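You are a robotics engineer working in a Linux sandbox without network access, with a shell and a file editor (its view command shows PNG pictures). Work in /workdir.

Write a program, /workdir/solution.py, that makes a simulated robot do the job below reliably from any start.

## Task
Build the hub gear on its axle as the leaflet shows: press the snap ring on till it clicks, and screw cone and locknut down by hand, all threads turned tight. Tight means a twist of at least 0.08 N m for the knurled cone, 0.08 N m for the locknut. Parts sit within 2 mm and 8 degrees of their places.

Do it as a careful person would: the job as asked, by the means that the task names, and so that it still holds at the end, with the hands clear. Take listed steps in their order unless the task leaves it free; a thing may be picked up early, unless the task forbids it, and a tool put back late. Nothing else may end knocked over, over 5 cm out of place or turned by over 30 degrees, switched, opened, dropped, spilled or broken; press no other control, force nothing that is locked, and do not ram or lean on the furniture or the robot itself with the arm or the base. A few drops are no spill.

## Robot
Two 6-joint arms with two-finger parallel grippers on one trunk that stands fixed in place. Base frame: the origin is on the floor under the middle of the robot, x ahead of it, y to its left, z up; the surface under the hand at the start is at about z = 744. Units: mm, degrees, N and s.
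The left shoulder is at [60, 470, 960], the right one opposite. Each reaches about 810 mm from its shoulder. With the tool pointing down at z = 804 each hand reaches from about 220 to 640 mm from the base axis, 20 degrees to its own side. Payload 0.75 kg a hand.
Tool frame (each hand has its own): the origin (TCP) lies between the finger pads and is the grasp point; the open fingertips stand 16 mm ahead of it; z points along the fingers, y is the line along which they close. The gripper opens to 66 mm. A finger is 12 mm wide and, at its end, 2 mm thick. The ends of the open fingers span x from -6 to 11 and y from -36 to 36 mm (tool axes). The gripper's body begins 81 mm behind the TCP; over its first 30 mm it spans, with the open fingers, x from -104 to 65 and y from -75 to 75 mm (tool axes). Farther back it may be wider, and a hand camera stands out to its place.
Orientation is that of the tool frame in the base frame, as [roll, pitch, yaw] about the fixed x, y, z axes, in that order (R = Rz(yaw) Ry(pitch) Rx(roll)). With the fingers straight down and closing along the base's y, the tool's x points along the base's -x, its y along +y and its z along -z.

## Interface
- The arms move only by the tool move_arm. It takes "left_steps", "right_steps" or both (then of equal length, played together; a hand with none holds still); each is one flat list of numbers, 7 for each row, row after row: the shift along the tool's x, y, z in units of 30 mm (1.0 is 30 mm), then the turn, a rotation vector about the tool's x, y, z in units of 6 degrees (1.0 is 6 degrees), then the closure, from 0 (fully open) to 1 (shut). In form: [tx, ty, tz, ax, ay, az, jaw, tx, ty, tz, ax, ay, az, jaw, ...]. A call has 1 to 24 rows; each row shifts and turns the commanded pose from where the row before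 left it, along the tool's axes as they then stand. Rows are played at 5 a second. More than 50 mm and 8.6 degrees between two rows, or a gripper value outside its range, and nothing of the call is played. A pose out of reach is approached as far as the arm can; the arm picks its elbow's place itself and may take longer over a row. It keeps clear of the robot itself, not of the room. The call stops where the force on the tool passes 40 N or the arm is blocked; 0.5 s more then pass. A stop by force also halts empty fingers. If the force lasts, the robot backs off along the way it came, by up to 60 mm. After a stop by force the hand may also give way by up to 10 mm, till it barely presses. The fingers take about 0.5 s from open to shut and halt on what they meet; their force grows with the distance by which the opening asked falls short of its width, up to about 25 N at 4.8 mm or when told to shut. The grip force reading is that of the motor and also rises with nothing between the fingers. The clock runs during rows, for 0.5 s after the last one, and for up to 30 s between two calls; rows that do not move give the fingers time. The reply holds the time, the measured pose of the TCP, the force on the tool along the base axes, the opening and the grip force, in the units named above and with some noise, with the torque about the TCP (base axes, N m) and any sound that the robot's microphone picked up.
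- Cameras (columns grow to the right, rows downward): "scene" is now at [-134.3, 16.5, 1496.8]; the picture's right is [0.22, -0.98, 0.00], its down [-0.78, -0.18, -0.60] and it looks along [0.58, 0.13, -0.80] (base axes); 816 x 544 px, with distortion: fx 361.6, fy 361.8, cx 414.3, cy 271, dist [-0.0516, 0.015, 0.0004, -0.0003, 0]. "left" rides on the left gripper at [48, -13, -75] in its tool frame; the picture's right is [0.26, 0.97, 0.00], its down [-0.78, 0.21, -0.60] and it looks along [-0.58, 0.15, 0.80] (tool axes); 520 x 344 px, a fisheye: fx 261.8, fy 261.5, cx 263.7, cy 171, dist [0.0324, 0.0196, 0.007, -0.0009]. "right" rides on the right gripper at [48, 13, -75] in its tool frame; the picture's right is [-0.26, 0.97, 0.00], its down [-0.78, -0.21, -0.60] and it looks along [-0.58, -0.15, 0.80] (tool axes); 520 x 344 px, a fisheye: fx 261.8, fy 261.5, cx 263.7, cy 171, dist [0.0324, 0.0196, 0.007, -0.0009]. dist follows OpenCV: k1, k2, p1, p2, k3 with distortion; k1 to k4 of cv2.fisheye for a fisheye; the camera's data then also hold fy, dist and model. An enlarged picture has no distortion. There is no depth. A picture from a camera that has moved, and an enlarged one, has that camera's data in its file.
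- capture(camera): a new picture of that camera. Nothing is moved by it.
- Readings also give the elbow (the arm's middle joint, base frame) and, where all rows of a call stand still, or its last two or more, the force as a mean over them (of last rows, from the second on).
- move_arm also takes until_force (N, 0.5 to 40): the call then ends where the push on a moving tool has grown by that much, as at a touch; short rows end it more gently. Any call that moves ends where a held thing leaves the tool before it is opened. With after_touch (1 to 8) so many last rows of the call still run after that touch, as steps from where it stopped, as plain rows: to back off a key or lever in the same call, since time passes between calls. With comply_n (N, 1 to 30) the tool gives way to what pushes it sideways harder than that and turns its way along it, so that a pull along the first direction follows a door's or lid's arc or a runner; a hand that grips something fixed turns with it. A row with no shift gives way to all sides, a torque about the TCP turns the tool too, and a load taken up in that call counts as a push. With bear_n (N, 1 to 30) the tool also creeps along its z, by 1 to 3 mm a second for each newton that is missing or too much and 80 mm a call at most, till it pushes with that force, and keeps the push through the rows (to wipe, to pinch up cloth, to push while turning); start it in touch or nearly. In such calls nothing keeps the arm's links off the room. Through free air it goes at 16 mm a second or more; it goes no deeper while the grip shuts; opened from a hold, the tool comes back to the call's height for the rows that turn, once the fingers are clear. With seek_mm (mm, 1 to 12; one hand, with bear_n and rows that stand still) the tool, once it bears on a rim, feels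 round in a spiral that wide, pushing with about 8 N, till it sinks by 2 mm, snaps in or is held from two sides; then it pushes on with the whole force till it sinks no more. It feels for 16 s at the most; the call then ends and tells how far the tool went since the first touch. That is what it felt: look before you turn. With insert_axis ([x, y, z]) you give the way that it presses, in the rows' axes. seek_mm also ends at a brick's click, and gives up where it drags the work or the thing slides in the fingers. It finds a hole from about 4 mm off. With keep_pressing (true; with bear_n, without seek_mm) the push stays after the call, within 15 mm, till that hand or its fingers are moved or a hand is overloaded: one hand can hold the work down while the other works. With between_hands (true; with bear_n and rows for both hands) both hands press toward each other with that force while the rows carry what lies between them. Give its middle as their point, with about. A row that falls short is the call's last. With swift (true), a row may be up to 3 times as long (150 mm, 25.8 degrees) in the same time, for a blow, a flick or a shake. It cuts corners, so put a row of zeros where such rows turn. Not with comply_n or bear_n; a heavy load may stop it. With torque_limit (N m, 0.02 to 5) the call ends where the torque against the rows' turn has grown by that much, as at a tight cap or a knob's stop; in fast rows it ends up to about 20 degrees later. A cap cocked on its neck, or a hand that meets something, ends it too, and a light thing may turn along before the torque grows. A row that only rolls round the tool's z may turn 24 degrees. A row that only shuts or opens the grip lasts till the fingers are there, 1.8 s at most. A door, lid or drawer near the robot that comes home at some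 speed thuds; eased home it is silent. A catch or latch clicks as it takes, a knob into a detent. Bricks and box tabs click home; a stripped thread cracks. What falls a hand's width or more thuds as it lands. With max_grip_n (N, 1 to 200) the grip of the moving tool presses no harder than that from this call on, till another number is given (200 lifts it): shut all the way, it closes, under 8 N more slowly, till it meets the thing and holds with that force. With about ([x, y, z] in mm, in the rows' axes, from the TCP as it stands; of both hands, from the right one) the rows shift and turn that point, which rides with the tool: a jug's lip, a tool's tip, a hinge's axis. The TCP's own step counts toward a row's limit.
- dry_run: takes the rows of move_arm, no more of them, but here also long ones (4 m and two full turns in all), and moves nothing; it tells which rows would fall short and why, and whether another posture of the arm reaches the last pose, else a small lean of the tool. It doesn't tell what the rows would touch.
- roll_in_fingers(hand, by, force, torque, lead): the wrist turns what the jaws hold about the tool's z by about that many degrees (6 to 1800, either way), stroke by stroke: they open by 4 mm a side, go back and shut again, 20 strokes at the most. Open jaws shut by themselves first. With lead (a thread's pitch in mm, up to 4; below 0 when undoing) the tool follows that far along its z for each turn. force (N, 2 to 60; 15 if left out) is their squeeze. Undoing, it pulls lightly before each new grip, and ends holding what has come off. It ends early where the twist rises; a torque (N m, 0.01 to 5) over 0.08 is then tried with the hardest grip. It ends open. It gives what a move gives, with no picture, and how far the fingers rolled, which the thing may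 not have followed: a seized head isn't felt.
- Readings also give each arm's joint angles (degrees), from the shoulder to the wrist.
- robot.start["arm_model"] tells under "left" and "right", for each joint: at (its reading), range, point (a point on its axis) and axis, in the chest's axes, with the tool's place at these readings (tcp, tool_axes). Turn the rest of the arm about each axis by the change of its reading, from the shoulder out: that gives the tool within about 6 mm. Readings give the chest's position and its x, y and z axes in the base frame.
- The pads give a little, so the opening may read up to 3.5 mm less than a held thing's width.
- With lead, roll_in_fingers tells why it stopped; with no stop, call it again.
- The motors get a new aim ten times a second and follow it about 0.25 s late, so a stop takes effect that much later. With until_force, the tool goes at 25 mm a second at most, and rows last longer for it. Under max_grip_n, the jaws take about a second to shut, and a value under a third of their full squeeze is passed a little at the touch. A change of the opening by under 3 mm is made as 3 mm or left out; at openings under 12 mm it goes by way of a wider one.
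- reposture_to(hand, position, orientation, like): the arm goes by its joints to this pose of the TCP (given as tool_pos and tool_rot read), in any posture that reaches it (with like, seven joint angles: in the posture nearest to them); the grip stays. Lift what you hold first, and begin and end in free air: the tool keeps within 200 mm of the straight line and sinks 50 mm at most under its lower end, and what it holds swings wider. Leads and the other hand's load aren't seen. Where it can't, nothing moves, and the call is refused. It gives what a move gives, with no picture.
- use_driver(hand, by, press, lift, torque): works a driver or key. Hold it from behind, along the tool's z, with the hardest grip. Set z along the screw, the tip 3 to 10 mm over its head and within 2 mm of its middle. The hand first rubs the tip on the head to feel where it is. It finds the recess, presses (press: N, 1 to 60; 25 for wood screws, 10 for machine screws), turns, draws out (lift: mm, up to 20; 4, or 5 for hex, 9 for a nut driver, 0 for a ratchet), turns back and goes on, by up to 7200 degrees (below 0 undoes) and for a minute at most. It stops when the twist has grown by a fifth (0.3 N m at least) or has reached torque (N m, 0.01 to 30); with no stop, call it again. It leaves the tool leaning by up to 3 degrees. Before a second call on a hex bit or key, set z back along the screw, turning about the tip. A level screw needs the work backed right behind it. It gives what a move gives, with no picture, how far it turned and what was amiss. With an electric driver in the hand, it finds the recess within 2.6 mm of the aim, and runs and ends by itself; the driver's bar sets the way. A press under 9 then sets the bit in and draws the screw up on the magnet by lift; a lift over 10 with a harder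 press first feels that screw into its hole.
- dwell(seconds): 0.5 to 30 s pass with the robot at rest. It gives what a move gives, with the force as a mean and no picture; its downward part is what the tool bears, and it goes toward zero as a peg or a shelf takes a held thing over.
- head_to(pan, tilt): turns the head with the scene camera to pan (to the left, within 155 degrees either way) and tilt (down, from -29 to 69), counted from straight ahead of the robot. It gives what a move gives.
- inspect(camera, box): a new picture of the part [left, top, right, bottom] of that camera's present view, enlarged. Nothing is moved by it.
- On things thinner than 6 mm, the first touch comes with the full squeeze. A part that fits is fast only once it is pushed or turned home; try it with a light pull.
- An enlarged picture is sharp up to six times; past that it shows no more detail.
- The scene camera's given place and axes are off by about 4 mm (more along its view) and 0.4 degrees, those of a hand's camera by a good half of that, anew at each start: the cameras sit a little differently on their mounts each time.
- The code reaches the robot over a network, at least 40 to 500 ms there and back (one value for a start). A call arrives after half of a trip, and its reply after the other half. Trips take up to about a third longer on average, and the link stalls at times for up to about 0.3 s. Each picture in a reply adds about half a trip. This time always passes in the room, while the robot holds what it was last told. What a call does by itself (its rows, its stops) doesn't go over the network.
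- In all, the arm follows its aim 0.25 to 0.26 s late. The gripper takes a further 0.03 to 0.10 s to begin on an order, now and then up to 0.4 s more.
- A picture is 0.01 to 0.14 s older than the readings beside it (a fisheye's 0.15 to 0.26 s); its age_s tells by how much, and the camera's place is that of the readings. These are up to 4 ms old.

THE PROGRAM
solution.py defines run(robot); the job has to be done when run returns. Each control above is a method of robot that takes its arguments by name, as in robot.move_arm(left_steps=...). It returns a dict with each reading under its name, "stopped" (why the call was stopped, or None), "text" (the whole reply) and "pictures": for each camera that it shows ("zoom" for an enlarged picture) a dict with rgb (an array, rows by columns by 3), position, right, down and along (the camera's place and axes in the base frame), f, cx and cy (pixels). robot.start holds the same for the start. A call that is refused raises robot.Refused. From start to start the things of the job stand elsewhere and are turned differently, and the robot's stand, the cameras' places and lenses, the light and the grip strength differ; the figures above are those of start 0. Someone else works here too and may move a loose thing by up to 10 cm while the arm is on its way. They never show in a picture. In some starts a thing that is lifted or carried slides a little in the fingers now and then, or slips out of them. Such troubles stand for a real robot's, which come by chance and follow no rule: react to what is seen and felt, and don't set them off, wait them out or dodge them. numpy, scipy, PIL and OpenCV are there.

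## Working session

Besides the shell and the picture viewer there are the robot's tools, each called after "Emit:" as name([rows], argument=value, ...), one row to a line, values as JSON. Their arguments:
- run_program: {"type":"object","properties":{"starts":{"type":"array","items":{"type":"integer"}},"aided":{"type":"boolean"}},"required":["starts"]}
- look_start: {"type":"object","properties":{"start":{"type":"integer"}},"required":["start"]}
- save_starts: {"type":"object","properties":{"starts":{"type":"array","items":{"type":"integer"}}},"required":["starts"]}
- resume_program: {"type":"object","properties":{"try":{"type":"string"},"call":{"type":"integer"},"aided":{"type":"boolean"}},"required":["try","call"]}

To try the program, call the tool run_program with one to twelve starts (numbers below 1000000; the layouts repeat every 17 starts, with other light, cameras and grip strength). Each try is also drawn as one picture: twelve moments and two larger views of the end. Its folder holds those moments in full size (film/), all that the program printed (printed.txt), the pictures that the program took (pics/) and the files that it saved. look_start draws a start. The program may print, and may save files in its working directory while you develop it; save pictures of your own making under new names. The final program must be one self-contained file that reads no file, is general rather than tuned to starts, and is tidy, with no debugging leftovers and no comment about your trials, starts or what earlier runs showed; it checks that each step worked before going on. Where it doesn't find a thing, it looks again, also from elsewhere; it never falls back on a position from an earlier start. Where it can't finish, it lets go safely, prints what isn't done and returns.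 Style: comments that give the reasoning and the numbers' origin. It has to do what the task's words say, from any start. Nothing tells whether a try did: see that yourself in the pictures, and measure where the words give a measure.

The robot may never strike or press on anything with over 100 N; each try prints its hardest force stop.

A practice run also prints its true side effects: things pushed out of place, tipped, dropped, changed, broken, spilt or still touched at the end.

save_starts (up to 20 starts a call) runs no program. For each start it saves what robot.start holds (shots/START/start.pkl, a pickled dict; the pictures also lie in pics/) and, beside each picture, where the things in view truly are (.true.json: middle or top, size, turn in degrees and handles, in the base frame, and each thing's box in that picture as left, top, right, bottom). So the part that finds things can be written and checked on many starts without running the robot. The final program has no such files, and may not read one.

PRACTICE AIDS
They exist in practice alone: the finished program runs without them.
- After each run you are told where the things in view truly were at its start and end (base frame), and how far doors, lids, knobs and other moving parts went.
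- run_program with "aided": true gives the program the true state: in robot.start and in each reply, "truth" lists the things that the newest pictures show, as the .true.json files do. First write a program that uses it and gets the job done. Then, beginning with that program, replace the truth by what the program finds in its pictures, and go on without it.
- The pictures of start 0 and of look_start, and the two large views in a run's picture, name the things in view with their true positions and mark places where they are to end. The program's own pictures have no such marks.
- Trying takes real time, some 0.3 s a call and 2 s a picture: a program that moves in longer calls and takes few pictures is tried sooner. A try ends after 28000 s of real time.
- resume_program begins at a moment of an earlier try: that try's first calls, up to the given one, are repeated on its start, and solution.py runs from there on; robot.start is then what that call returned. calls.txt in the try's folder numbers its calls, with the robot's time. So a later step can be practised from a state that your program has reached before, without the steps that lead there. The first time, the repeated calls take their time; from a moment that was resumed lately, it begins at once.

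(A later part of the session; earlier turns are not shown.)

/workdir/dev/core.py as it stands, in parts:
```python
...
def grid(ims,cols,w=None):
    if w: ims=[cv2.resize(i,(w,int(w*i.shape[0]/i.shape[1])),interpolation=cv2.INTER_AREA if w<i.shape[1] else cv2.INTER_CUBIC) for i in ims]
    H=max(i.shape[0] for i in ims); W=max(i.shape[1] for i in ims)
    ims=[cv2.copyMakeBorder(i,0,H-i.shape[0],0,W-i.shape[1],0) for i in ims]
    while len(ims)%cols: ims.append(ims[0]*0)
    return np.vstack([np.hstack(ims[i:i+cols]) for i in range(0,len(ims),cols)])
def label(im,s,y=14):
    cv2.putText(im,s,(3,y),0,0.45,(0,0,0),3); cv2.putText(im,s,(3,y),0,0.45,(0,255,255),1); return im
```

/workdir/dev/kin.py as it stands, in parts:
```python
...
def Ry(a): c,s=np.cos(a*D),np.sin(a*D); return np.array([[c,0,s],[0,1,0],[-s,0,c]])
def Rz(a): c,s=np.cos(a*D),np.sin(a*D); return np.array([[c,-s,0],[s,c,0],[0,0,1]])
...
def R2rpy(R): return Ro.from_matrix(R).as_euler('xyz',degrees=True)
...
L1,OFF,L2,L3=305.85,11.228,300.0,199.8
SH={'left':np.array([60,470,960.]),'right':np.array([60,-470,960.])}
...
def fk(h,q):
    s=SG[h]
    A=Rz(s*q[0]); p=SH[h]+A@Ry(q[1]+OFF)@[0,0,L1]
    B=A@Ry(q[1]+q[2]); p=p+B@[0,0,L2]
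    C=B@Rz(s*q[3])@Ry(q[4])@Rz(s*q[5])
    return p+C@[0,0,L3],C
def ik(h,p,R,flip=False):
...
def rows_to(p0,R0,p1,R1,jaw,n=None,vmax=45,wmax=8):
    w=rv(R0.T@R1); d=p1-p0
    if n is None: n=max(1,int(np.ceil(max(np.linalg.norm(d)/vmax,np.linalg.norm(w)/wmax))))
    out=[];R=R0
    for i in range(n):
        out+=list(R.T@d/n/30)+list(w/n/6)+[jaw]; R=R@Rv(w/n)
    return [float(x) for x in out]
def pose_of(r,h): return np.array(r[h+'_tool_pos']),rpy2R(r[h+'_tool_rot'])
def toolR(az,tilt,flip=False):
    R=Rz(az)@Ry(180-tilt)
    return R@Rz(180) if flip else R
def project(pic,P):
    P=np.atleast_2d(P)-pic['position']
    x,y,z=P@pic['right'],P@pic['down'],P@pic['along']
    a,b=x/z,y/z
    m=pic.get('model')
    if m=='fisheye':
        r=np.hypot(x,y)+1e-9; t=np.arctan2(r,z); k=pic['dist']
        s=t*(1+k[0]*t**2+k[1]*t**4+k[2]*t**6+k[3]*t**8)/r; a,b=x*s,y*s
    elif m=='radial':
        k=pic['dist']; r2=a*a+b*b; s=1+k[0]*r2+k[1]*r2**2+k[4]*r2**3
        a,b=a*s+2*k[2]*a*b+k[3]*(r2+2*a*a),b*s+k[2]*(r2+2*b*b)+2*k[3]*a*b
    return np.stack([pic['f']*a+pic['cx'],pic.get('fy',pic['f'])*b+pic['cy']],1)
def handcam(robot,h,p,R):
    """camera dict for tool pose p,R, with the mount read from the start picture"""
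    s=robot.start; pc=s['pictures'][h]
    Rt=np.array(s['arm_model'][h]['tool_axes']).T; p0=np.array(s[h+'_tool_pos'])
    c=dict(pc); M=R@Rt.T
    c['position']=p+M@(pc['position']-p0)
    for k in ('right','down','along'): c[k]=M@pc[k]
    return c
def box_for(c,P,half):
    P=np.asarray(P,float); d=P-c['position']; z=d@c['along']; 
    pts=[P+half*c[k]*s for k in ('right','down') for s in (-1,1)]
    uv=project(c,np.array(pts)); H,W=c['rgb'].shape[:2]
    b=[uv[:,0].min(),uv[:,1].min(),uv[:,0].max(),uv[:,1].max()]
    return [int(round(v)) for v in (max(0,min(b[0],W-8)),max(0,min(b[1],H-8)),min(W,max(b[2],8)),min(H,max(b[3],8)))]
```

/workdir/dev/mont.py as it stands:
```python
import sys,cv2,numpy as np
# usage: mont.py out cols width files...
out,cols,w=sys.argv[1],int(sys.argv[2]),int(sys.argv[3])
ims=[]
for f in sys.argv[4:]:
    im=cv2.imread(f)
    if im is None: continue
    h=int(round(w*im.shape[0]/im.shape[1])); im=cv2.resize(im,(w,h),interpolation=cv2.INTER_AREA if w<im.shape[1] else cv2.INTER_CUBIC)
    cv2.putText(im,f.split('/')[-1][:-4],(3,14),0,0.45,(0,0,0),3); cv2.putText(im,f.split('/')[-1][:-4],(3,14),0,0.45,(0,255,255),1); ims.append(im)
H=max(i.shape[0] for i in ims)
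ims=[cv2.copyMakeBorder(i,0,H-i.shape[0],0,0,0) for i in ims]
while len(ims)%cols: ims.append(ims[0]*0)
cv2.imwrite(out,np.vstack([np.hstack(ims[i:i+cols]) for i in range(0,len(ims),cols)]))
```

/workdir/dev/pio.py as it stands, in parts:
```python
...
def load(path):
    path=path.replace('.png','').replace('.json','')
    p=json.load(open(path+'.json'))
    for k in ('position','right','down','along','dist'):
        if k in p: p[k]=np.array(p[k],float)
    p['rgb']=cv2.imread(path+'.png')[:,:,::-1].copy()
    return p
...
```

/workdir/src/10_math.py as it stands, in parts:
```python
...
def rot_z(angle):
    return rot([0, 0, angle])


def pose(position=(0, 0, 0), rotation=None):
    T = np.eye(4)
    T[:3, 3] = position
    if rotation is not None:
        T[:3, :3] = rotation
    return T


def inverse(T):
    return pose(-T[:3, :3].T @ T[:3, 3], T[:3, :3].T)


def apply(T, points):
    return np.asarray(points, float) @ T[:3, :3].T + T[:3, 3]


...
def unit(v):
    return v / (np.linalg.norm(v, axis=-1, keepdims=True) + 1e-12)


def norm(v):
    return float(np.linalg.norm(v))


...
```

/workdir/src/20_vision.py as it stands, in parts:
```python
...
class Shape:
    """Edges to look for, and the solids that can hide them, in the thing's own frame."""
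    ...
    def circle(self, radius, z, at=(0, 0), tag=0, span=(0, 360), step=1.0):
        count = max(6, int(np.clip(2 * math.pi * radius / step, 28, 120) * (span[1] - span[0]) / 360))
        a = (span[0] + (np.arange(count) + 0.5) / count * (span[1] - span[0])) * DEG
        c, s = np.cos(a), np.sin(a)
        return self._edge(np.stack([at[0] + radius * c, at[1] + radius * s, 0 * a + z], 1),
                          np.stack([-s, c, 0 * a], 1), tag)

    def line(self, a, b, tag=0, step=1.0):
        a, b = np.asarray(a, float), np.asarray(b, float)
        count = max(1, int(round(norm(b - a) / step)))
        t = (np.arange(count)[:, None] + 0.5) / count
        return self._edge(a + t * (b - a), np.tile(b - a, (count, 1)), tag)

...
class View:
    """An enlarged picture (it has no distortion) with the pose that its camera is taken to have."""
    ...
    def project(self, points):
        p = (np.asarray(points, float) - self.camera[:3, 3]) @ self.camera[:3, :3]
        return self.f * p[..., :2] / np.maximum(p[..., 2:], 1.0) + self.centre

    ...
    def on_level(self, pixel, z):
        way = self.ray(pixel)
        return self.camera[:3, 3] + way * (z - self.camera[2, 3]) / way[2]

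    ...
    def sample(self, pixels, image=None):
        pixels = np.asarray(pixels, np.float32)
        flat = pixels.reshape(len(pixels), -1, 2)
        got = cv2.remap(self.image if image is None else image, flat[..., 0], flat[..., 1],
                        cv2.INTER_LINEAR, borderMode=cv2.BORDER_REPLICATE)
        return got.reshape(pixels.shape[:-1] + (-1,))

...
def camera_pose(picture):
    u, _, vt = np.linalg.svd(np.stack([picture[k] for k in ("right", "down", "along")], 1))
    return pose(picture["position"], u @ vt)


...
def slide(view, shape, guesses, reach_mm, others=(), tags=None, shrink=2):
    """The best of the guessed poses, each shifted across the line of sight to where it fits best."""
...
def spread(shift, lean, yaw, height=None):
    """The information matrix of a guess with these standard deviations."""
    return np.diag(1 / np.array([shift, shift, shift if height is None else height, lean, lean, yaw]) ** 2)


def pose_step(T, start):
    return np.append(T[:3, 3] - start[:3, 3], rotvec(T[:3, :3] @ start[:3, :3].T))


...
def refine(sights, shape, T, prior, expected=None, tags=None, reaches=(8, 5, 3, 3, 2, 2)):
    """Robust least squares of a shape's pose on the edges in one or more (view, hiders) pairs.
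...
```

View /workdir/m0.png

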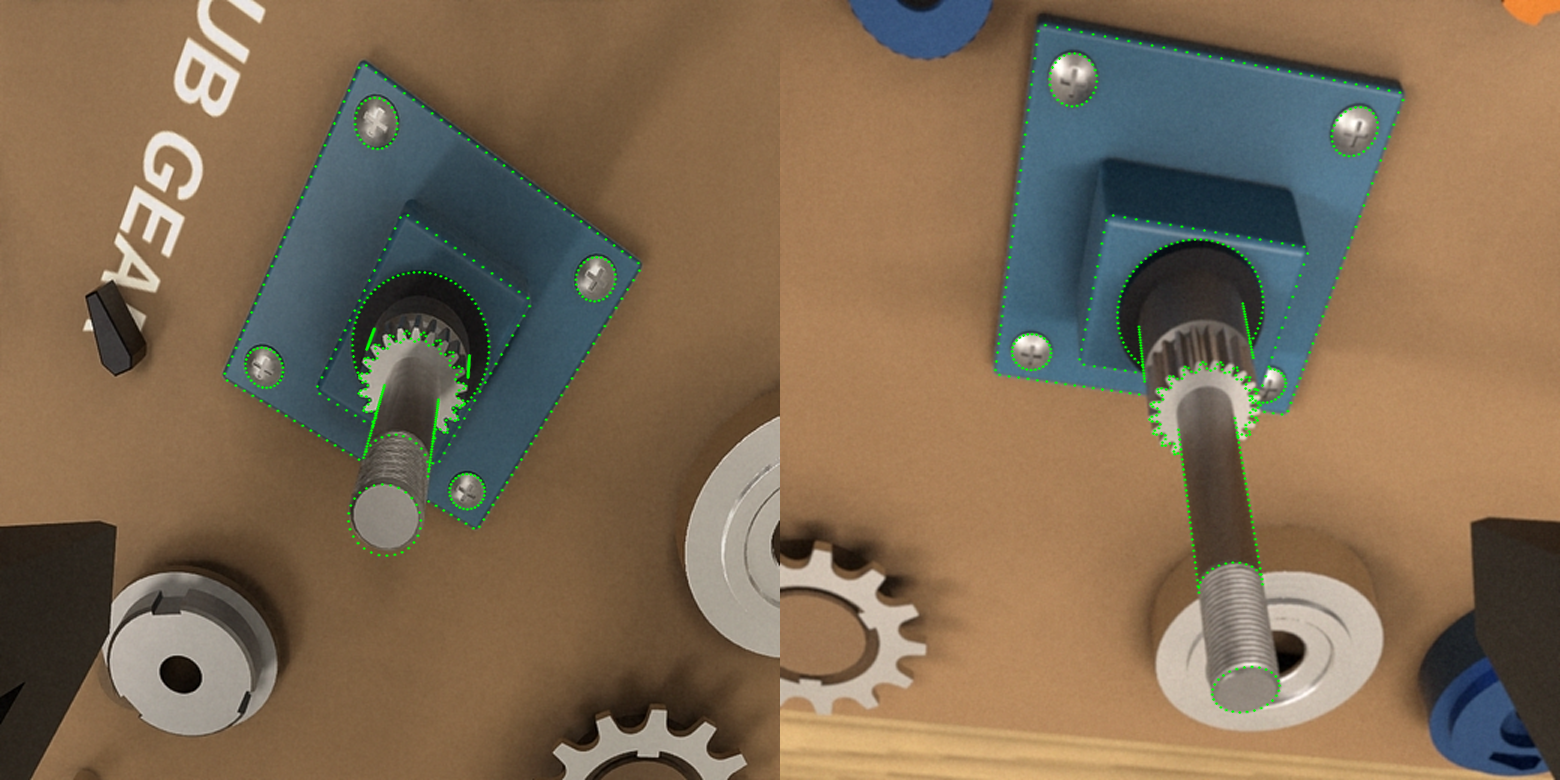

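```bash
cd /workdir; cat > dev/a4.py <<'E'
import sys; sys.path.insert(0,'dev')
from core import *
import kin,pickle
from scipy.optimize import least_squares
out=pickle.load(open('dev/basefits2.pkl','rb'))
def nominal_mount(h):
    s=1 if h=='left' else -1
    al=unit(np.array([-0.5760,0.1527*s,0.8031])); ri=unit(np.array([0.2562*s,0.9666,0])); ri=unit(ri-al*(al@ri))
    return pose([47.5,-12.5*s,-75.1],np.stack([ri,np.cross(al,ri),al],1))
for st in (0,1,3):
  start=pickle.load(open(f'runs/006_start{st}/log.pkl','rb'))[0]
  for h in ('left','right'):
    L=[o for o in out if o['st']==st and o['h']==h]
    Mh=inverse(pose(start[h+'_tool_pos'],np.array(start['arm_model'][h]['tool_axes']).T))@camera_pose(start['pictures'][h])
    data=[]
    for o in L:
        C=camera_pose(o['pic']); T=C@inverse(Mh); q=kin.ik(h,T[:3,3],T[:3,:3])
        data.append((q,inverse(o['fit'])@C,o['A'],o['qc']))
    def res(x,full=False):
        r=[]
        for q,rel,A,qc in data:
            p,R=kin.fk(h,q); 
            r2=np.hypot(*(p-R[:,2]*200-kin.SH[h])[:2]); 
            dq=x[:6].copy(); dq[1]+=x[14]*(r2-500)/500; dq[2]+=x[15]*(np.sin((q[1]+q[2])*DEG)-1); dq[4]+=x[16]*np.hypot(*R[:2,2])*np.sign(R[:2,2]@(p-kin.SH[h])[:2])
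            p,R=kin.fk(h,q+dq)
            C=pose(p,R)@Mh@pose(x[6:9],rot(x[9:12]))
            Tb=C@inverse(rel)  # base in world
            Tb=Tb@pose([0,0,50])
            e=pose_step(Tb,pose(A+[x[12],x[13],50])); r.append(e*(1 if full else np.array([1,1,1,3,3,3])))
        if full: return np.array(r)
        return np.concatenate(r+[x[:6]/10,x[6:9]/5,x[9:12]/.7,x[12:14]/4,x[14:]/5])
    s=least_squares(res,np.zeros(17),loss='soft_l1')
    print(st,h,len(L),'dq',s.x[:6],'mount',s.x[6:12],'A',s.x[12:14],'g',s.x[14:]); r=res(s.x,True); print('    rms',np.sqrt((r**2).mean(0)), 'mount rep',pose_step(Mh,nominal_mount(h)))
    if st==0 and h=='left':
        for d,e in zip(data,r): print('   ',d[0],d[0]-d[3],e)
E
python3 dev/a4.py
```

```text
0 left 14 dq [-0.14 -0.2  -0.02  0.83 -0.67  2.44] mount [ 0.5  -0.02  0.23  0.08 -0.01 -0.03] A [ 0.21 -1.29] g [ 0.24 -0.73  0.08]
    rms [0.16 0.2  0.65 0.15 0.08 0.06] mount rep [ 0.24  0.01  0.5  -0.06  0.04 -0.03]
    [ 40.07   8.06 110.23  18.67  42.27 -41.33] [ 0.01  0.52 -0.13 -0.26  0.44  0.48] [ 0.16 -0.24 -0.2  -0.03 -0.07  0.08]
    [ 50.57   5.99 109.77  -1.85  40.79  17.63] [-0.12  0.03  0.54  0.22 -0.09 -0.36] [-0.16  0.04  0.07 -0.04 -0.04  0.  ]
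    [ 42.86  21.87  89.25  12.24  58.51 -55.66] [ 0.26  0.25  0.41 -0.22 -0.07  0.29] [ 0.08  0.27  1.13  0.27  0.05 -0.01]
    [ 58.72  13.86  98.88 -16.22  52.89  41.95] [-0.17  0.41  0.02  0.19  0.24 -0.3 ] [ 0.09  0.25 -0.68 -0.04 -0.02 -0.01]
    [ 49.88  16.78  92.44   0.22  56.23 -15.29] [0.11 0.42 0.01 0.12 0.39 0.26] [ 0.19  0.01 -0.26 -0.06 -0.07 -0.02]
    [49.5  35.31 66.52  0.91 80.44  8.18] [ 0.24  0.68 -0.1   0.03  0.18 -0.14] [ 0.01 -0.27 -0.41 -0.12 -0.06  0.05]
    [ 46.47  29.72  71.4    4.56  76.1  -58.75] [ 0.26  0.67  0.37 -0.09  0.03  0.2 ] [-0.02 -0.03 -0.02 -0.13  0.15 -0.06]
    [ 46.53  25.08  77.09   3.35  73.23 -39.11] [-0.17  0.36  0.62  0.07 -0.17  0.05] [-0.33  0.06  1.31  0.24  0.09 -0.04]
    [ 49.78  34.6   65.37   0.16  79.86 -26.61] [-0.05  0.36  0.36  0.11  0.13 -0.07] [-0.18 -0.27 -0.    0.28  0.04  0.05]
    [ 49.06  37.2   57.09   0.73  90.32 -11.95] [ 0.32  0.47  0.33 -0.19 -0.1  -0.05] [-0.06 -0.16 -0.27 -0.1  -0.11  0.04]
    [ 42.96  14.09  98.68  14.12  50.33 -54.68] [ 0.3   0.26  0.23 -0.21  0.25  0.27] [ 0.05 -0.13 -0.16 -0.06 -0.07  0.05]
    [48.64 37.21 64.92  1.31 80.98 46.83] [-0.28  0.48  0.1   0.16  0.32 -0.23] [-0.18  0.   -0.35  0.05 -0.12 -0.14]
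    [ 45.01  24.79  81.07   8.59  66.54 -52.37] [ 0.21  0.56 -0.04 -0.02  0.53  0.28] [ 0.1   0.38  1.37  0.23  0.04 -0.02]
    [ 46.61  11.15 104.04   5.42  44.99 -35.52] [-0.23  0.28  0.07  0.06  0.54  0.09] [ 0.26  0.02 -0.26 -0.02 -0.07  0.05]
0 right 14 dq [ 0.02  0.42 -0.22 -0.73  0.39  0.56] mount [-1.87 -0.99  3.53  0.06  0.09  0.11] A [0.2  0.01] g [-0.29  0.81  0.1 ]
    rms [0.19 0.2  0.19 0.07 0.06 0.04] mount rep [ 0.44  0.89 -0.5  -0.06  0.02 -0.06]
1 left 14 dq [ 1.35  0.38 -0.21 -3.6  -1.08 -3.08] mount [ 0.36 -1.49 -2.53 -0.16  0.33  0.25] A [1.01 0.92] g [ 0.23 -0.69  0.07]
    rms [0.48 0.19 0.4  0.38 0.45 0.05] mount rep [-0.42 -0.34  0.29 -0.08 -0.07  0.02]
1 right 14 dq [ 0.29  0.23 -0.37 -1.22  1.48 -1.04] mount [-1.4  -0.17  2.38  0.33  0.15  0.13] A [-4.08 -1.62] g [-0.24 -1.2  -0.25]
    rms [0.17 0.17 0.43 0.09 0.07 0.03] mount rep [ 0.41 -0.8  -0.85 -0.07 -0.09  0.01]
3 left 10 dq [ 1.44  0.89 -0.98 -3.61 -0.78 -0.88] mount [ 0.22 -0.72 -3.71 -0.13  0.33  0.24] A [ 2.26 -0.48] g [-0.28 -0.26  0.02]
    rms [0.11 0.12 0.24 0.07 0.05 0.05] mount rep [-0.31  0.03  0.1   0.04 -0.12  0.04]
3 right 14 dq [ 0.56  0.12  0.2  -1.78 -0.73  5.19] mount [ 0.12 -0.45 -3.39 -0.41 -0.1  -0.05] A [-0.28 -1.13] g [-0.15 -0.48  0.07]
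    rms [0.16 0.16 0.17 0.04 0.05 0.03] mount rep [ 0.29 -1.16 -1.14  0.07 -0.11  0.01]
```

```bash
cd /workdir; python3 - <<'E'
import sys; sys.path.insert(0,'dev')
from core import *
ims=[]
for h in ('left','right'):
    m=np.mean([cv2.imread(f'shots/{i}/pics/000_{h}.png').astype(float).mean(2)<55 for i in range(17)],0)
    ims.append(cv2.resize((255-255*m).astype(np.uint8),None,fx=1.5,fy=1.5))
cv2.imwrite('m0.png',np.hstack(ims))
E
cat > solution.py <<'E'
import sys, os; sys.path.insert(0,'/workdir/dev')
import numpy as np, cv2, time, pickle
from kin import *
PARK={'left':[330,400,1011],'right':[330,-400,1011]}
def run(robot):
    np.set_printoptions(suppress=True,linewidth=200)
    log=[]
    parts=[('cage',253,239,747,22),('carrier',360,188,753,40),('pin',361,133,754,18),('planet',238,68,749,16),('gear ring',452,230,755,40),('pawl',327,36,750,16),
      ('clutch',286,95,752,20),('ball ring',477,79,753,40),('driver',369,-22,755,32),('dust',442,-95,753,38),('sprocket',488,0,755,40),('snap',285,-90,755,32),('cone',290,30,748,22),('nut',285,-15,752,20),('planet',222,102,753,16),('sun',383,70,795,22),('top',383,70,855,18)]
    for h in PARK: robot.reposture_to(hand=h,position=PARK[h],orientation=[180,0,180])
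    for h in PARK:
      dq=np.array([-0.14,-0.2,-0.02,0.83,-0.67,2.44]) if h=='left' else np.array([0.02,0.42,-0.22,-0.73,0.39,0.56])
      for name,x,y,z,half in parts:
        if (y>20)!=(h=='left'): continue
        A=np.array([x,y,z],float)
        d=A-SH[h]; az0=np.arctan2(d[1],d[0])/D
        for daz,tilt,look in ((0,-4,8),(-45,8,22),(45,15,27)):
          for ex in (0,10,20,30):
            R=toolR(az0+(daz if ex==0 else daz/2),tilt+ex)
            c=handcam(robot,h,np.zeros(3),R)
            v=R@Ry(-look)@[0,0,1.]
            dist=150 if name not in('sun',) else 185
            p=A-v*dist-c['position']
            while p[2]<800 or (p[2]<900 and np.hypot(*(p-[383,70,0])[:2])<75): p=p-v*10
            q=ik(h,p,R)
            if q is None or q[2]<25 or abs(q[4])>115 or q[1]>66 or abs(q[5])>160 or p[0]<215: continue
            up=np.array([0,0,max(0,925-p[2])])-(R@[0,0,1.])*[1,1,0]*0
            qq=ik(h,p+up,R)
            if qq is None or qq[2]<20: continue
            try:
                r=robot.reposture_to(hand=h,position=list(p+up),orientation=list(R2rpy(R)))
            except robot.Refused as e:
                print('refused',q,e); continue
            r=robot.move_arm(**{h+'_steps':rows_to(p+up,R,p,R,0,n=6)+[0]*28})
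            c=handcam(robot,h,*fk(h,ik(h,*pose_of(r,h))+dq))
            z=robot.inspect(camera=h,box=box_for(c,A,half))
            log.append(dict(h=h,name=name,qc=q,r=r,pic=z['pictures']['zoom'],A=A,dq=dq))
            robot.move_arm(**{h+'_steps':rows_to(p,R,p+up,R,0,n=4)})
            break
      robot.reposture_to(hand=h,position=PARK[h],orientation=[180,0,180])
    pickle.dump((robot.start,log),open('log.pkl','wb'))
E
```

```text
(no output)
```

Emit:
run_program(starts=[0])

```text
start 0: the program ran to its end; ended at 284 s after 196 calls; force stops 0; side effects: none; picture: runs/007_start0/film.png
truly, at the start (base frame, mm): ball cage middle [253.0, 239.0, 747.0], turned -91.0 degrees; ball cage middle [238.0, 179.0, 747.0], turned -112.0 degrees; planet carrier middle [360.0, 188.0, 753.0], turned -90.0 degrees; planet pin middle [277.0, -48.0, 754.0], turned -105.0 degrees; planet gear middle [222.0, 102.0, 753.0], turned -90.0 degrees; planet pin middle [360.0, -78.0, 754.0], turned -37.0 degrees; planet gear middle [238.0, 68.0, 749.0], turned -84.0 degrees; planet pin middle [361.0, 133.0, 754.0], turned 157.0 degrees; planet gear middle [236.0, -52.0, 749.0], turned -104.0 degrees; gear ring middle [452.0, 230.0, 755.0], turned -98.0 degrees; pawl middle [327.0, 36.0, 750.0], turned 143.0 degrees; pawl middle [331.0, -78.0, 750.0], turned -73.0 degrees; bronze clutch middle [286.0, 95.0, 752.0], turned -105.0 degrees; ball ring middle [477.0, 79.0, 753.0], turned -89.0 degrees; sprocket driver middle [369.0, -22.0, 755.0], turned -86.0 degrees; dust ring middle [442.0, -95.0, 753.0], turned -90.0 degrees
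truly, at the end (base frame, mm): ball cage middle [253.0, 239.0, 747.0], turned -91.0 degrees; ball cage middle [238.0, 179.0, 747.0], turned -112.0 degrees; planet carrier middle [360.0, 188.0, 753.0], turned -90.0 degrees; planet pin middle [277.0, -48.0, 754.0], turned -105.0 degrees; planet gear middle [222.0, 102.0, 753.0], turned -90.0 degrees; planet pin middle [360.0, -78.0, 754.0], turned -37.0 degrees; planet gear middle [248.0, 0.0, 749.0], turned -88.0 degrees; planet pin middle [361.0, 133.0, 754.0], turned 157.0 degrees; planet gear middle [236.0, -52.0, 749.0], turned -104.0 degrees; gear ring middle [452.0, 230.0, 755.0], turned -98.0 degrees; pawl middle [327.0, 36.0, 750.0], turned 143.0 degrees; pawl middle [331.0, -78.0, 750.0], turned -73.0 degrees; bronze clutch middle [286.0, 95.0, 752.0], turned -105.0 degrees; ball ring middle [477.0, 79.0, 753.0], turned -89.0 degrees; sprocket driver middle [369.0, -22.0, 755.0], turned -86.0 degrees; dust ring middle [442.0, -95.0, 753.0], turned -90.0 degrees
```

View /workdir/m0.png

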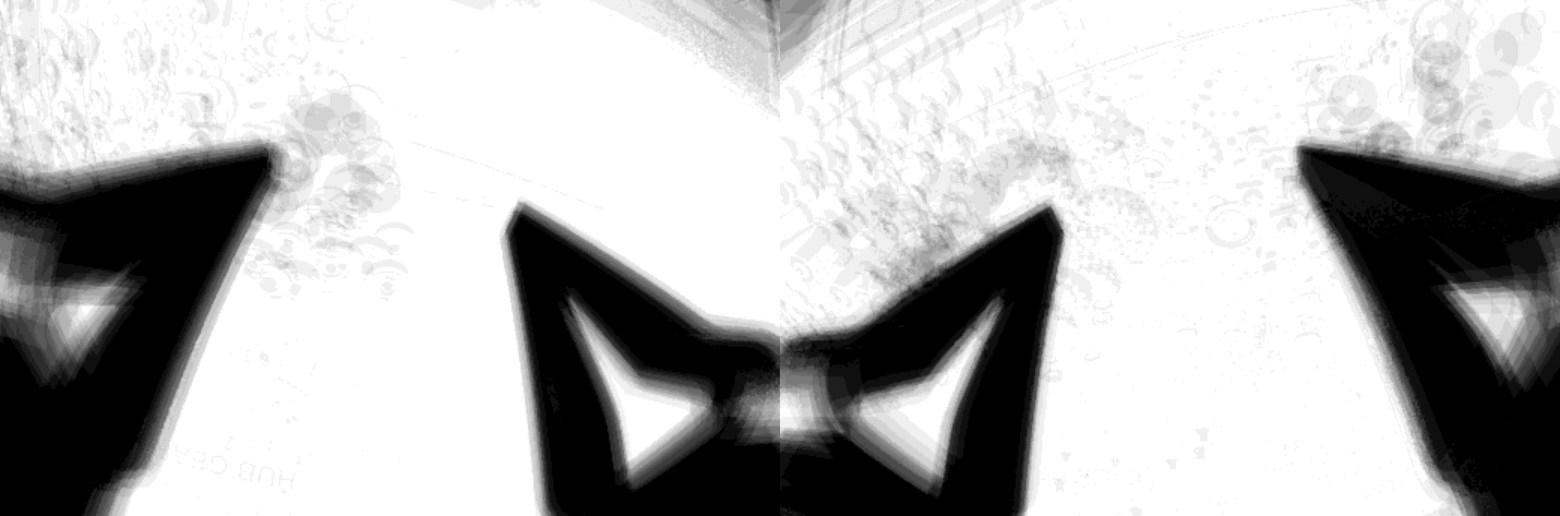

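```bash
cd /workdir; python3 - <<'E'
import sys; sys.path.insert(0,'dev')
from core import *
import pickle
s,log=pickle.load(open('runs/007_start0/log.pkl','rb'))
ims=[label(l['pic']['rgb'][:,:,::-1].copy(),f"{i} {l['name']} f{l['pic']['f']}") for i,l in enumerate(log)]
print(len(ims))
cv2.imwrite('m0.png',grid(ims[:24],6,260)); cv2.imwrite('m1.png',grid(ims[24:],6,260))
E
```

```text
48
```

View /workdir/m0.png

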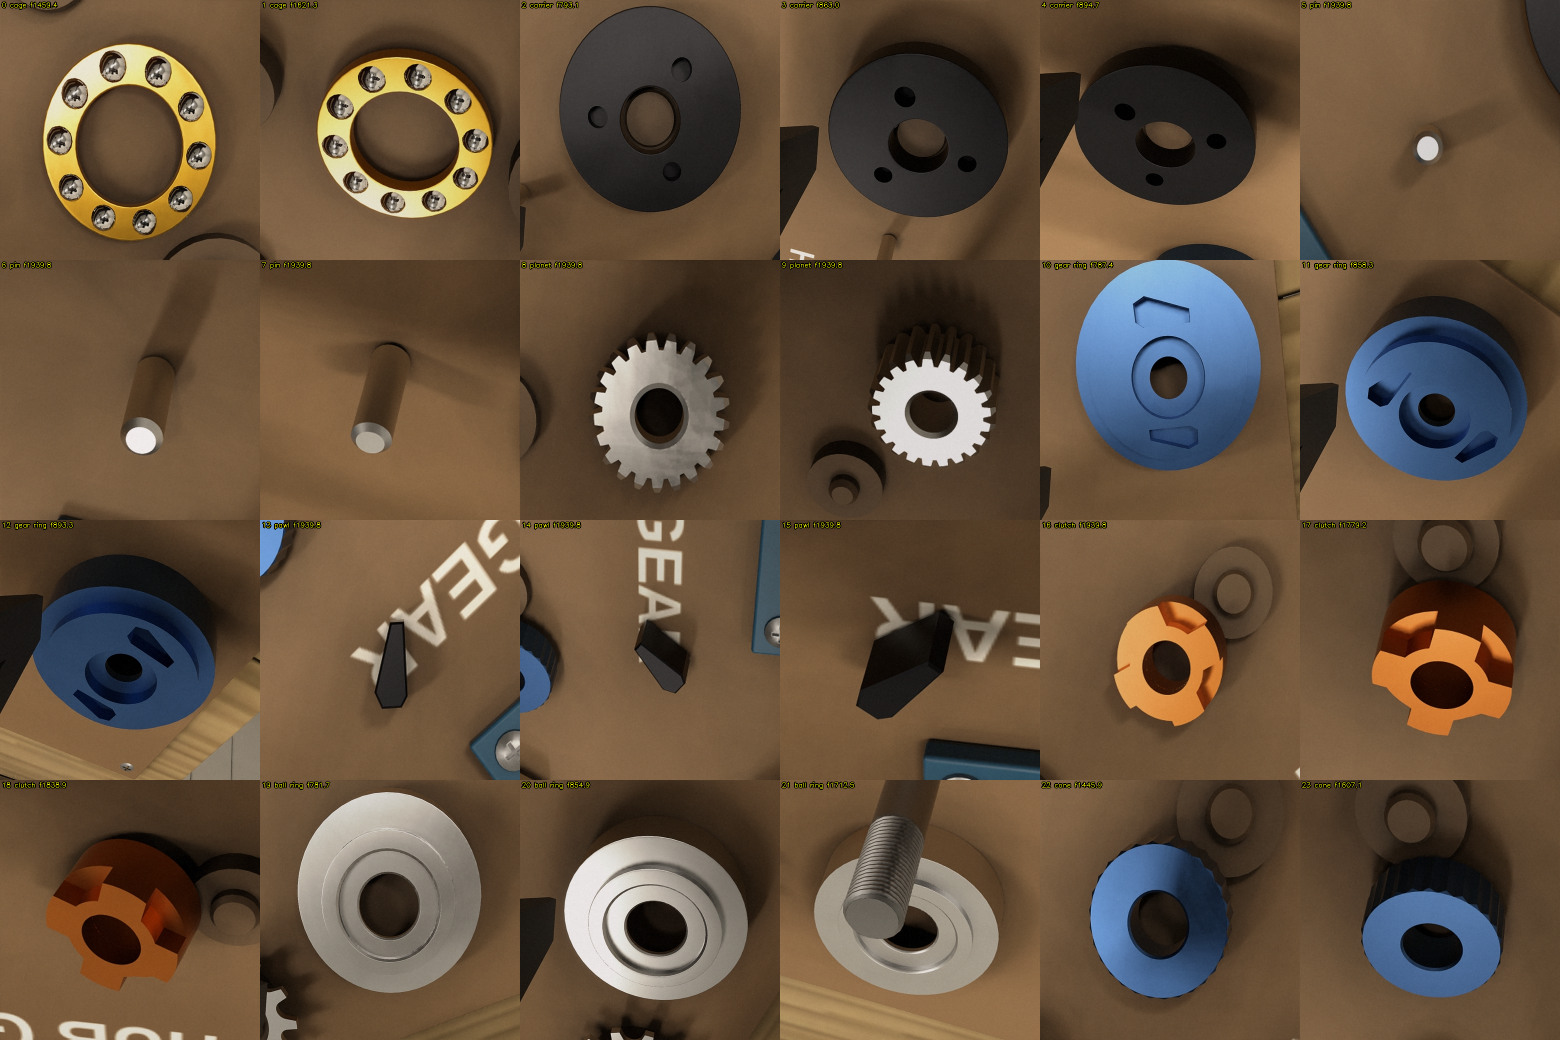

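View /workdir/m1.png

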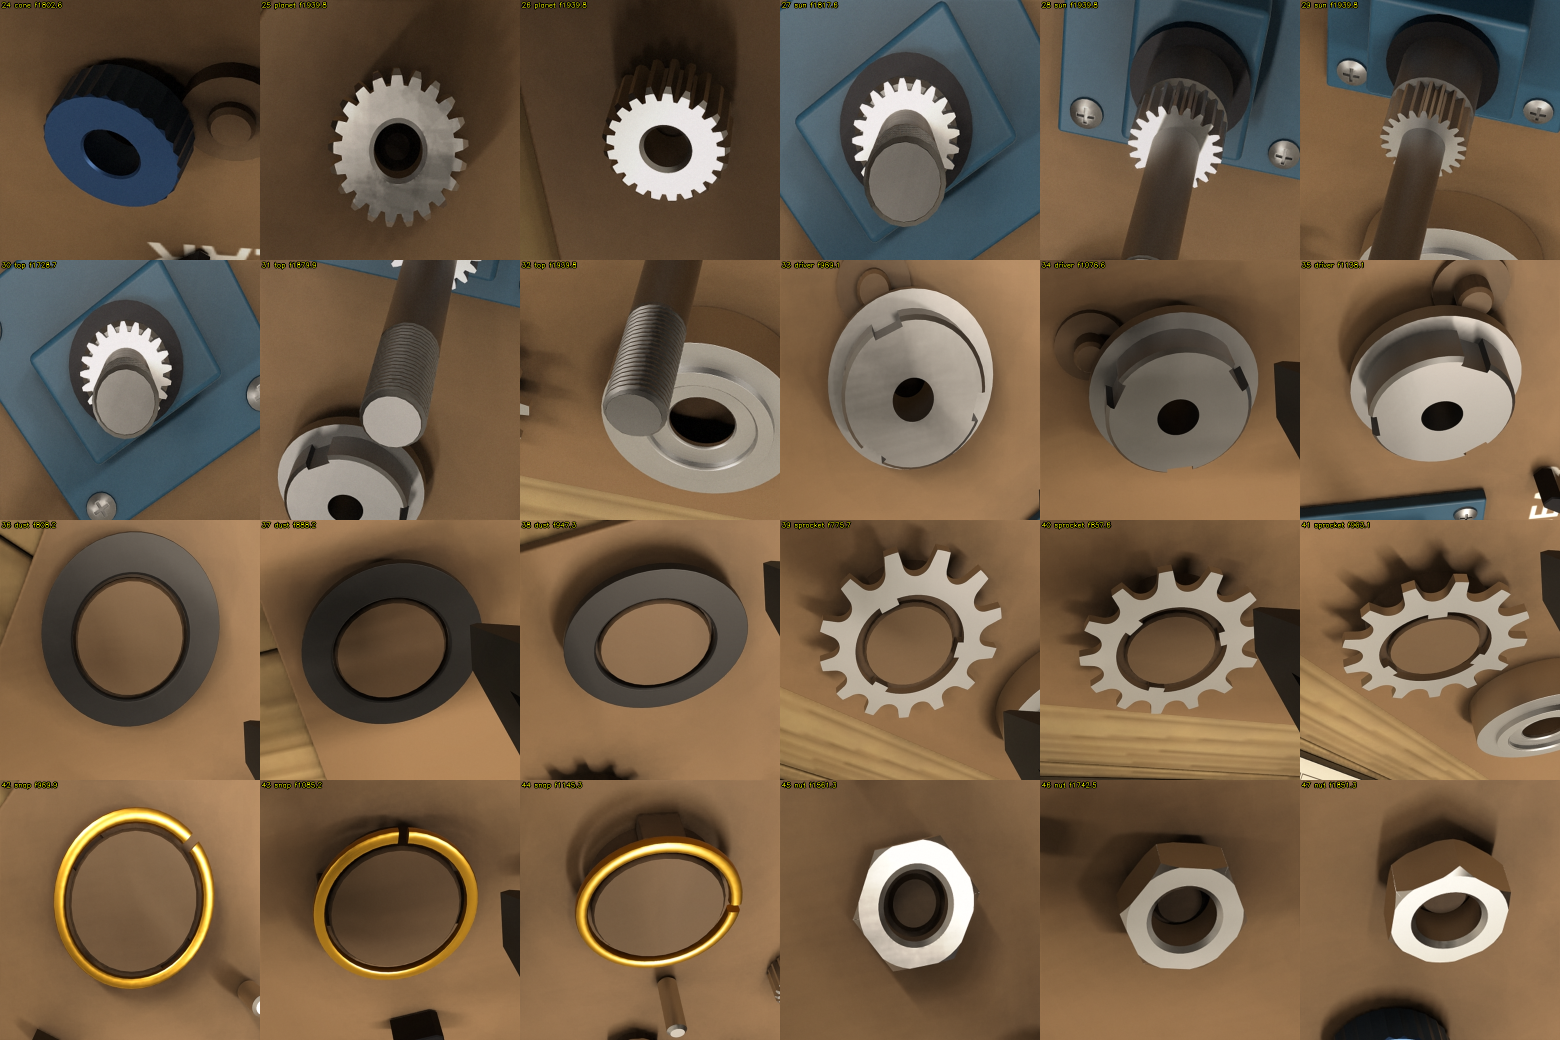

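```bash
cd /workdir; cat > dev/a5.py <<'E'
import sys; sys.path.insert(0,'dev')
from ba import *
import pickle,kin
start,log=pickle.load(open('runs/007_start0/log.pkl','rb'))
MT={'left':[0.5,-0.02,0.23,0.08,-0.01,-0.03],'right':[-1.87,-0.99,3.53,0.06,0.09,0.11]}
G={'left':[0.24,-0.73,0.08],'right':[-0.29,0.81,0.1]}
def view(i):
    l=log[i]; h=l['h']
    Mh=inverse(pose(start[h+'_tool_pos'],np.array(start['arm_model'][h]['tool_axes']).T))@camera_pose(start['pictures'][h])
    T=camera_pose(l['pic'])@inverse(Mh); q=kin.ik(h,T[:3,3],T[:3,:3])
    p,R=kin.fk(h,q); r2=np.hypot(*(p-R[:,2]*200-kin.SH[h])[:2]); dq=l['dq'].copy(); dq[1]+=G[h][0]*(r2-500)/500; dq[2]+=G[h][1]*(np.sin((q[1]+q[2])*DEG)-1)
    p,R=kin.fk(h,q+dq)
    return View(l['pic'],pose(p,R)@Mh@pose(MT[h][:3],rot(MT[h][3:])))
def ortho(v,T,z,half,n=520,gr=5,gain=1):
    a=(np.arange(n)-(n-1)/2)*2*half/n; X,Y=np.meshgrid(a,-a)
    px=v.project(apply(T,np.stack([X,Y,0*X+z],-1)))
    im=np.clip(v.sample(px,v.rgb)[:,:,::-1]*gain,0,255).astype(np.uint8).copy()
    for k in np.arange(-(half//gr)*gr,half+.01,gr):
        u=int(round(k*n/2/half+(n-1)/2)); ov=im.copy(); c=(0,0,255) if k==0 else (0,255,0)
        cv2.line(ov,(u,0),(u,n),c); cv2.line(ov,(0,u),(n,u),c); im=cv2.addWeighted(im,.65,ov,.35,0)
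    return im
def centre(i,r,z,extra=()):
    v=view(i); s=Shape().circle(r,0)
    for r2 in extra: s.circle(r2,0)
    sc,T=slide(v,s,[pose([*log[i]['A'][:2],z])],10)
    T=pose(v.on_level(v.project(T[:3,3]),z))
    f=refine([(v,())],s,T,spread(5,.01,.01,.01),reaches=(10,10,8,8))
    return v,f.T
if __name__=='__main__':
  ims=[]
  for i,r,z,half,gr,yaw in ((25,3.2,758,10,2,-90),(10,10.5,766,30,5,-98),(39,17.5,757,30,5,-90),(33,5,766,22,5,-86),(19,9,762,30,5,-90),(42,19,756,22,5,-90)):
    v,T=centre(i,r,z); print(log[i]['name'],T[:3,3]); ims.append(label(ortho(v,T@pose(rotation=rot_z(yaw)),0,half,gr=gr),f"{log[i]['name']} half {half} grid {gr}"))
  cv2.imwrite('m0.png',grid(ims,3))
E
python3 dev/a5.py
```

```text
planet [222.76 102.17 758.  ]
gear ring [452.81 229.72 766.  ]
sprocket [488.62  -0.66 757.  ]
driver [370.21 -22.07 766.  ]
ball ring [476.99  78.97 762.  ]
snap [285.19 -88.41 756.  ]
```

View /workdir/m0.png

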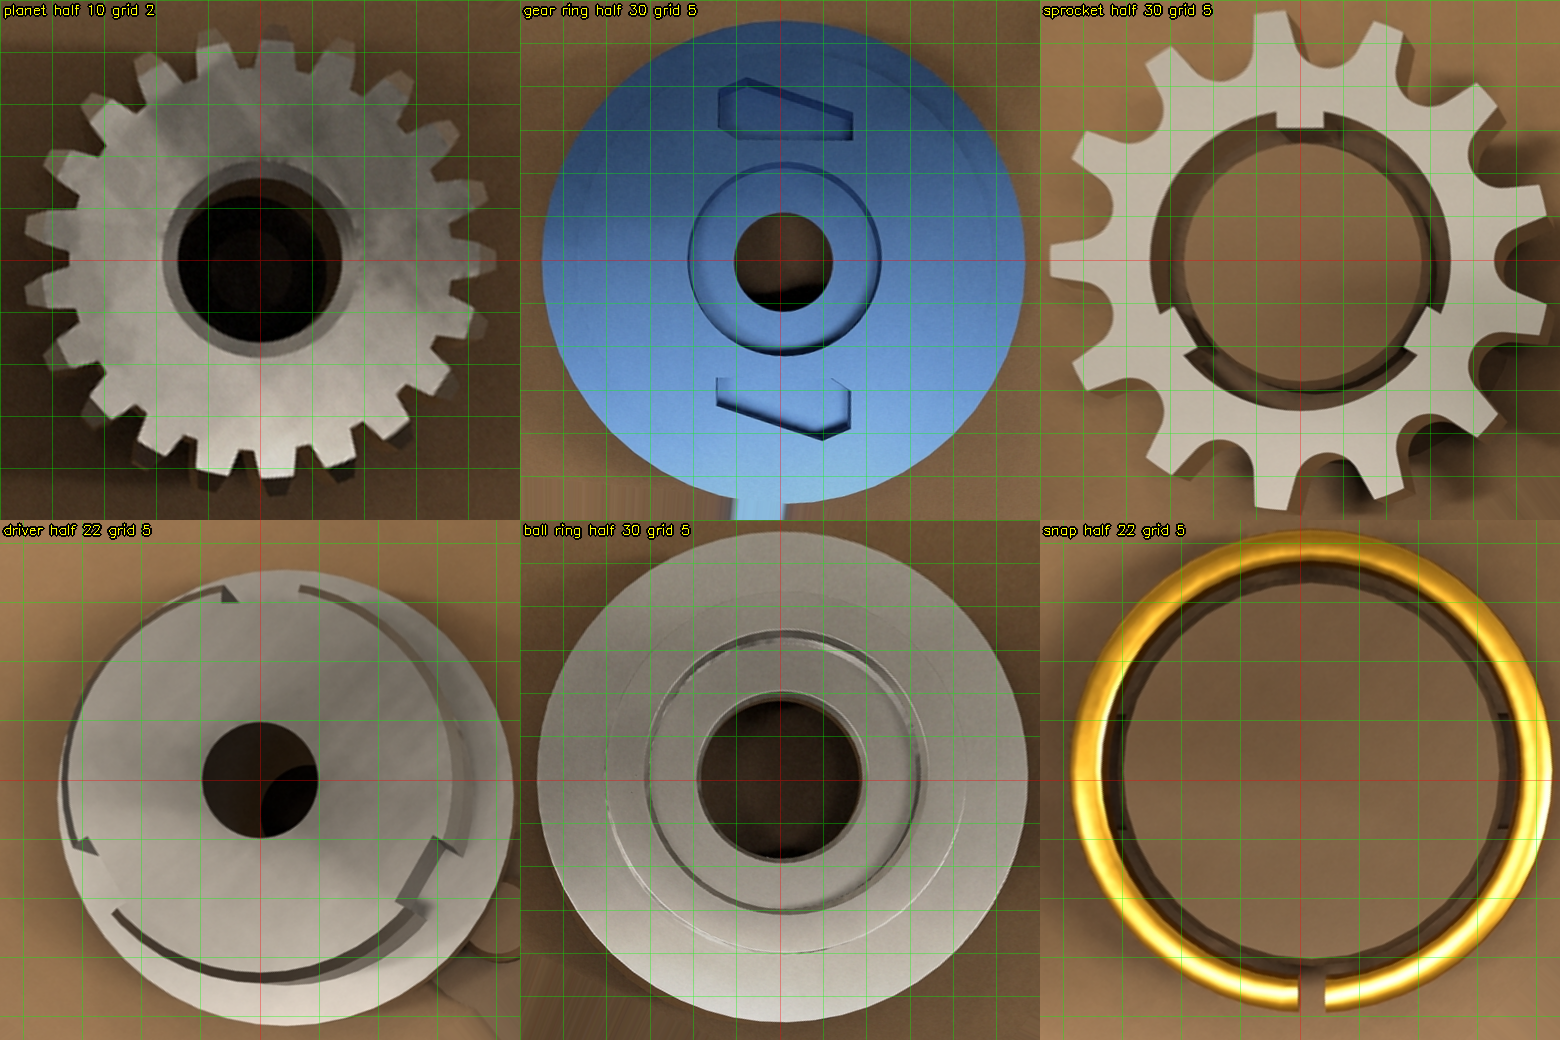

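```bash
cd /workdir; cat > solution.py <<'E'
import sys, os; sys.path.insert(0,'/workdir/dev')
import numpy as np, cv2, time, pickle
from kin import *
PARK={'left':[330,400,1011],'right':[330,-400,1011]}
def run(robot):
    log=[]
    for h in PARK: robot.reposture_to(hand=h,position=PARK[h],orientation=[180,0,180])
    for h,y in (('left',330),('right',-300)):
        r=robot.reposture_to(hand=h,position=[420,y,1050],orientation=list(R2rpy(toolR(0,45))))
        for j in (0,0.35,0.7,0):
            r=robot.move_arm(**{h+'_steps':[0,0,0,0,0,0,j]*5})
            z=robot.inspect(camera=h,box=[110,60,420,300])
            log.append(dict(h=h,name='own',r=r,pic=z['pictures']['zoom']))
        robot.reposture_to(hand=h,position=PARK[h],orientation=[180,0,180])
    if robot.start['left_tool_pos'][1]>250:
      h='left'; r=robot.head_to(pan=0,tilt=25); sc=robot.capture(camera='scene')['pictures']['scene']
      p=np.array([300,0,1290.]); v=p-sc['position']; v/=np.linalg.norm(v)
      zt=np.array([0,-1.,0]); zt-=v*(v@zt); zt/=np.linalg.norm(zt)
      for k in (0,1):
        R=np.stack([np.cross(v,zt),v,zt],1)
        if R[2,0]>0: R=R@Rz(180)
        R=R@Rz(90*k)
        r=robot.reposture_to(hand=h,position=list(p),orientation=list(R2rpy(R))); r=robot.dwell(seconds=1)
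        pp,RR=pose_of(r,h)
        for c,half in ((-10,38),(-60,110)):
            z=robot.inspect(camera='scene',box=box_for(sc,pp+RR[:,2]*c,half))
            log.append(dict(h=h,name='scene',r=r,pic=z['pictures']['zoom']))
    pickle.dump((robot.start,log),open('log.pkl','wb'))
E
```

```text
(no output)
```

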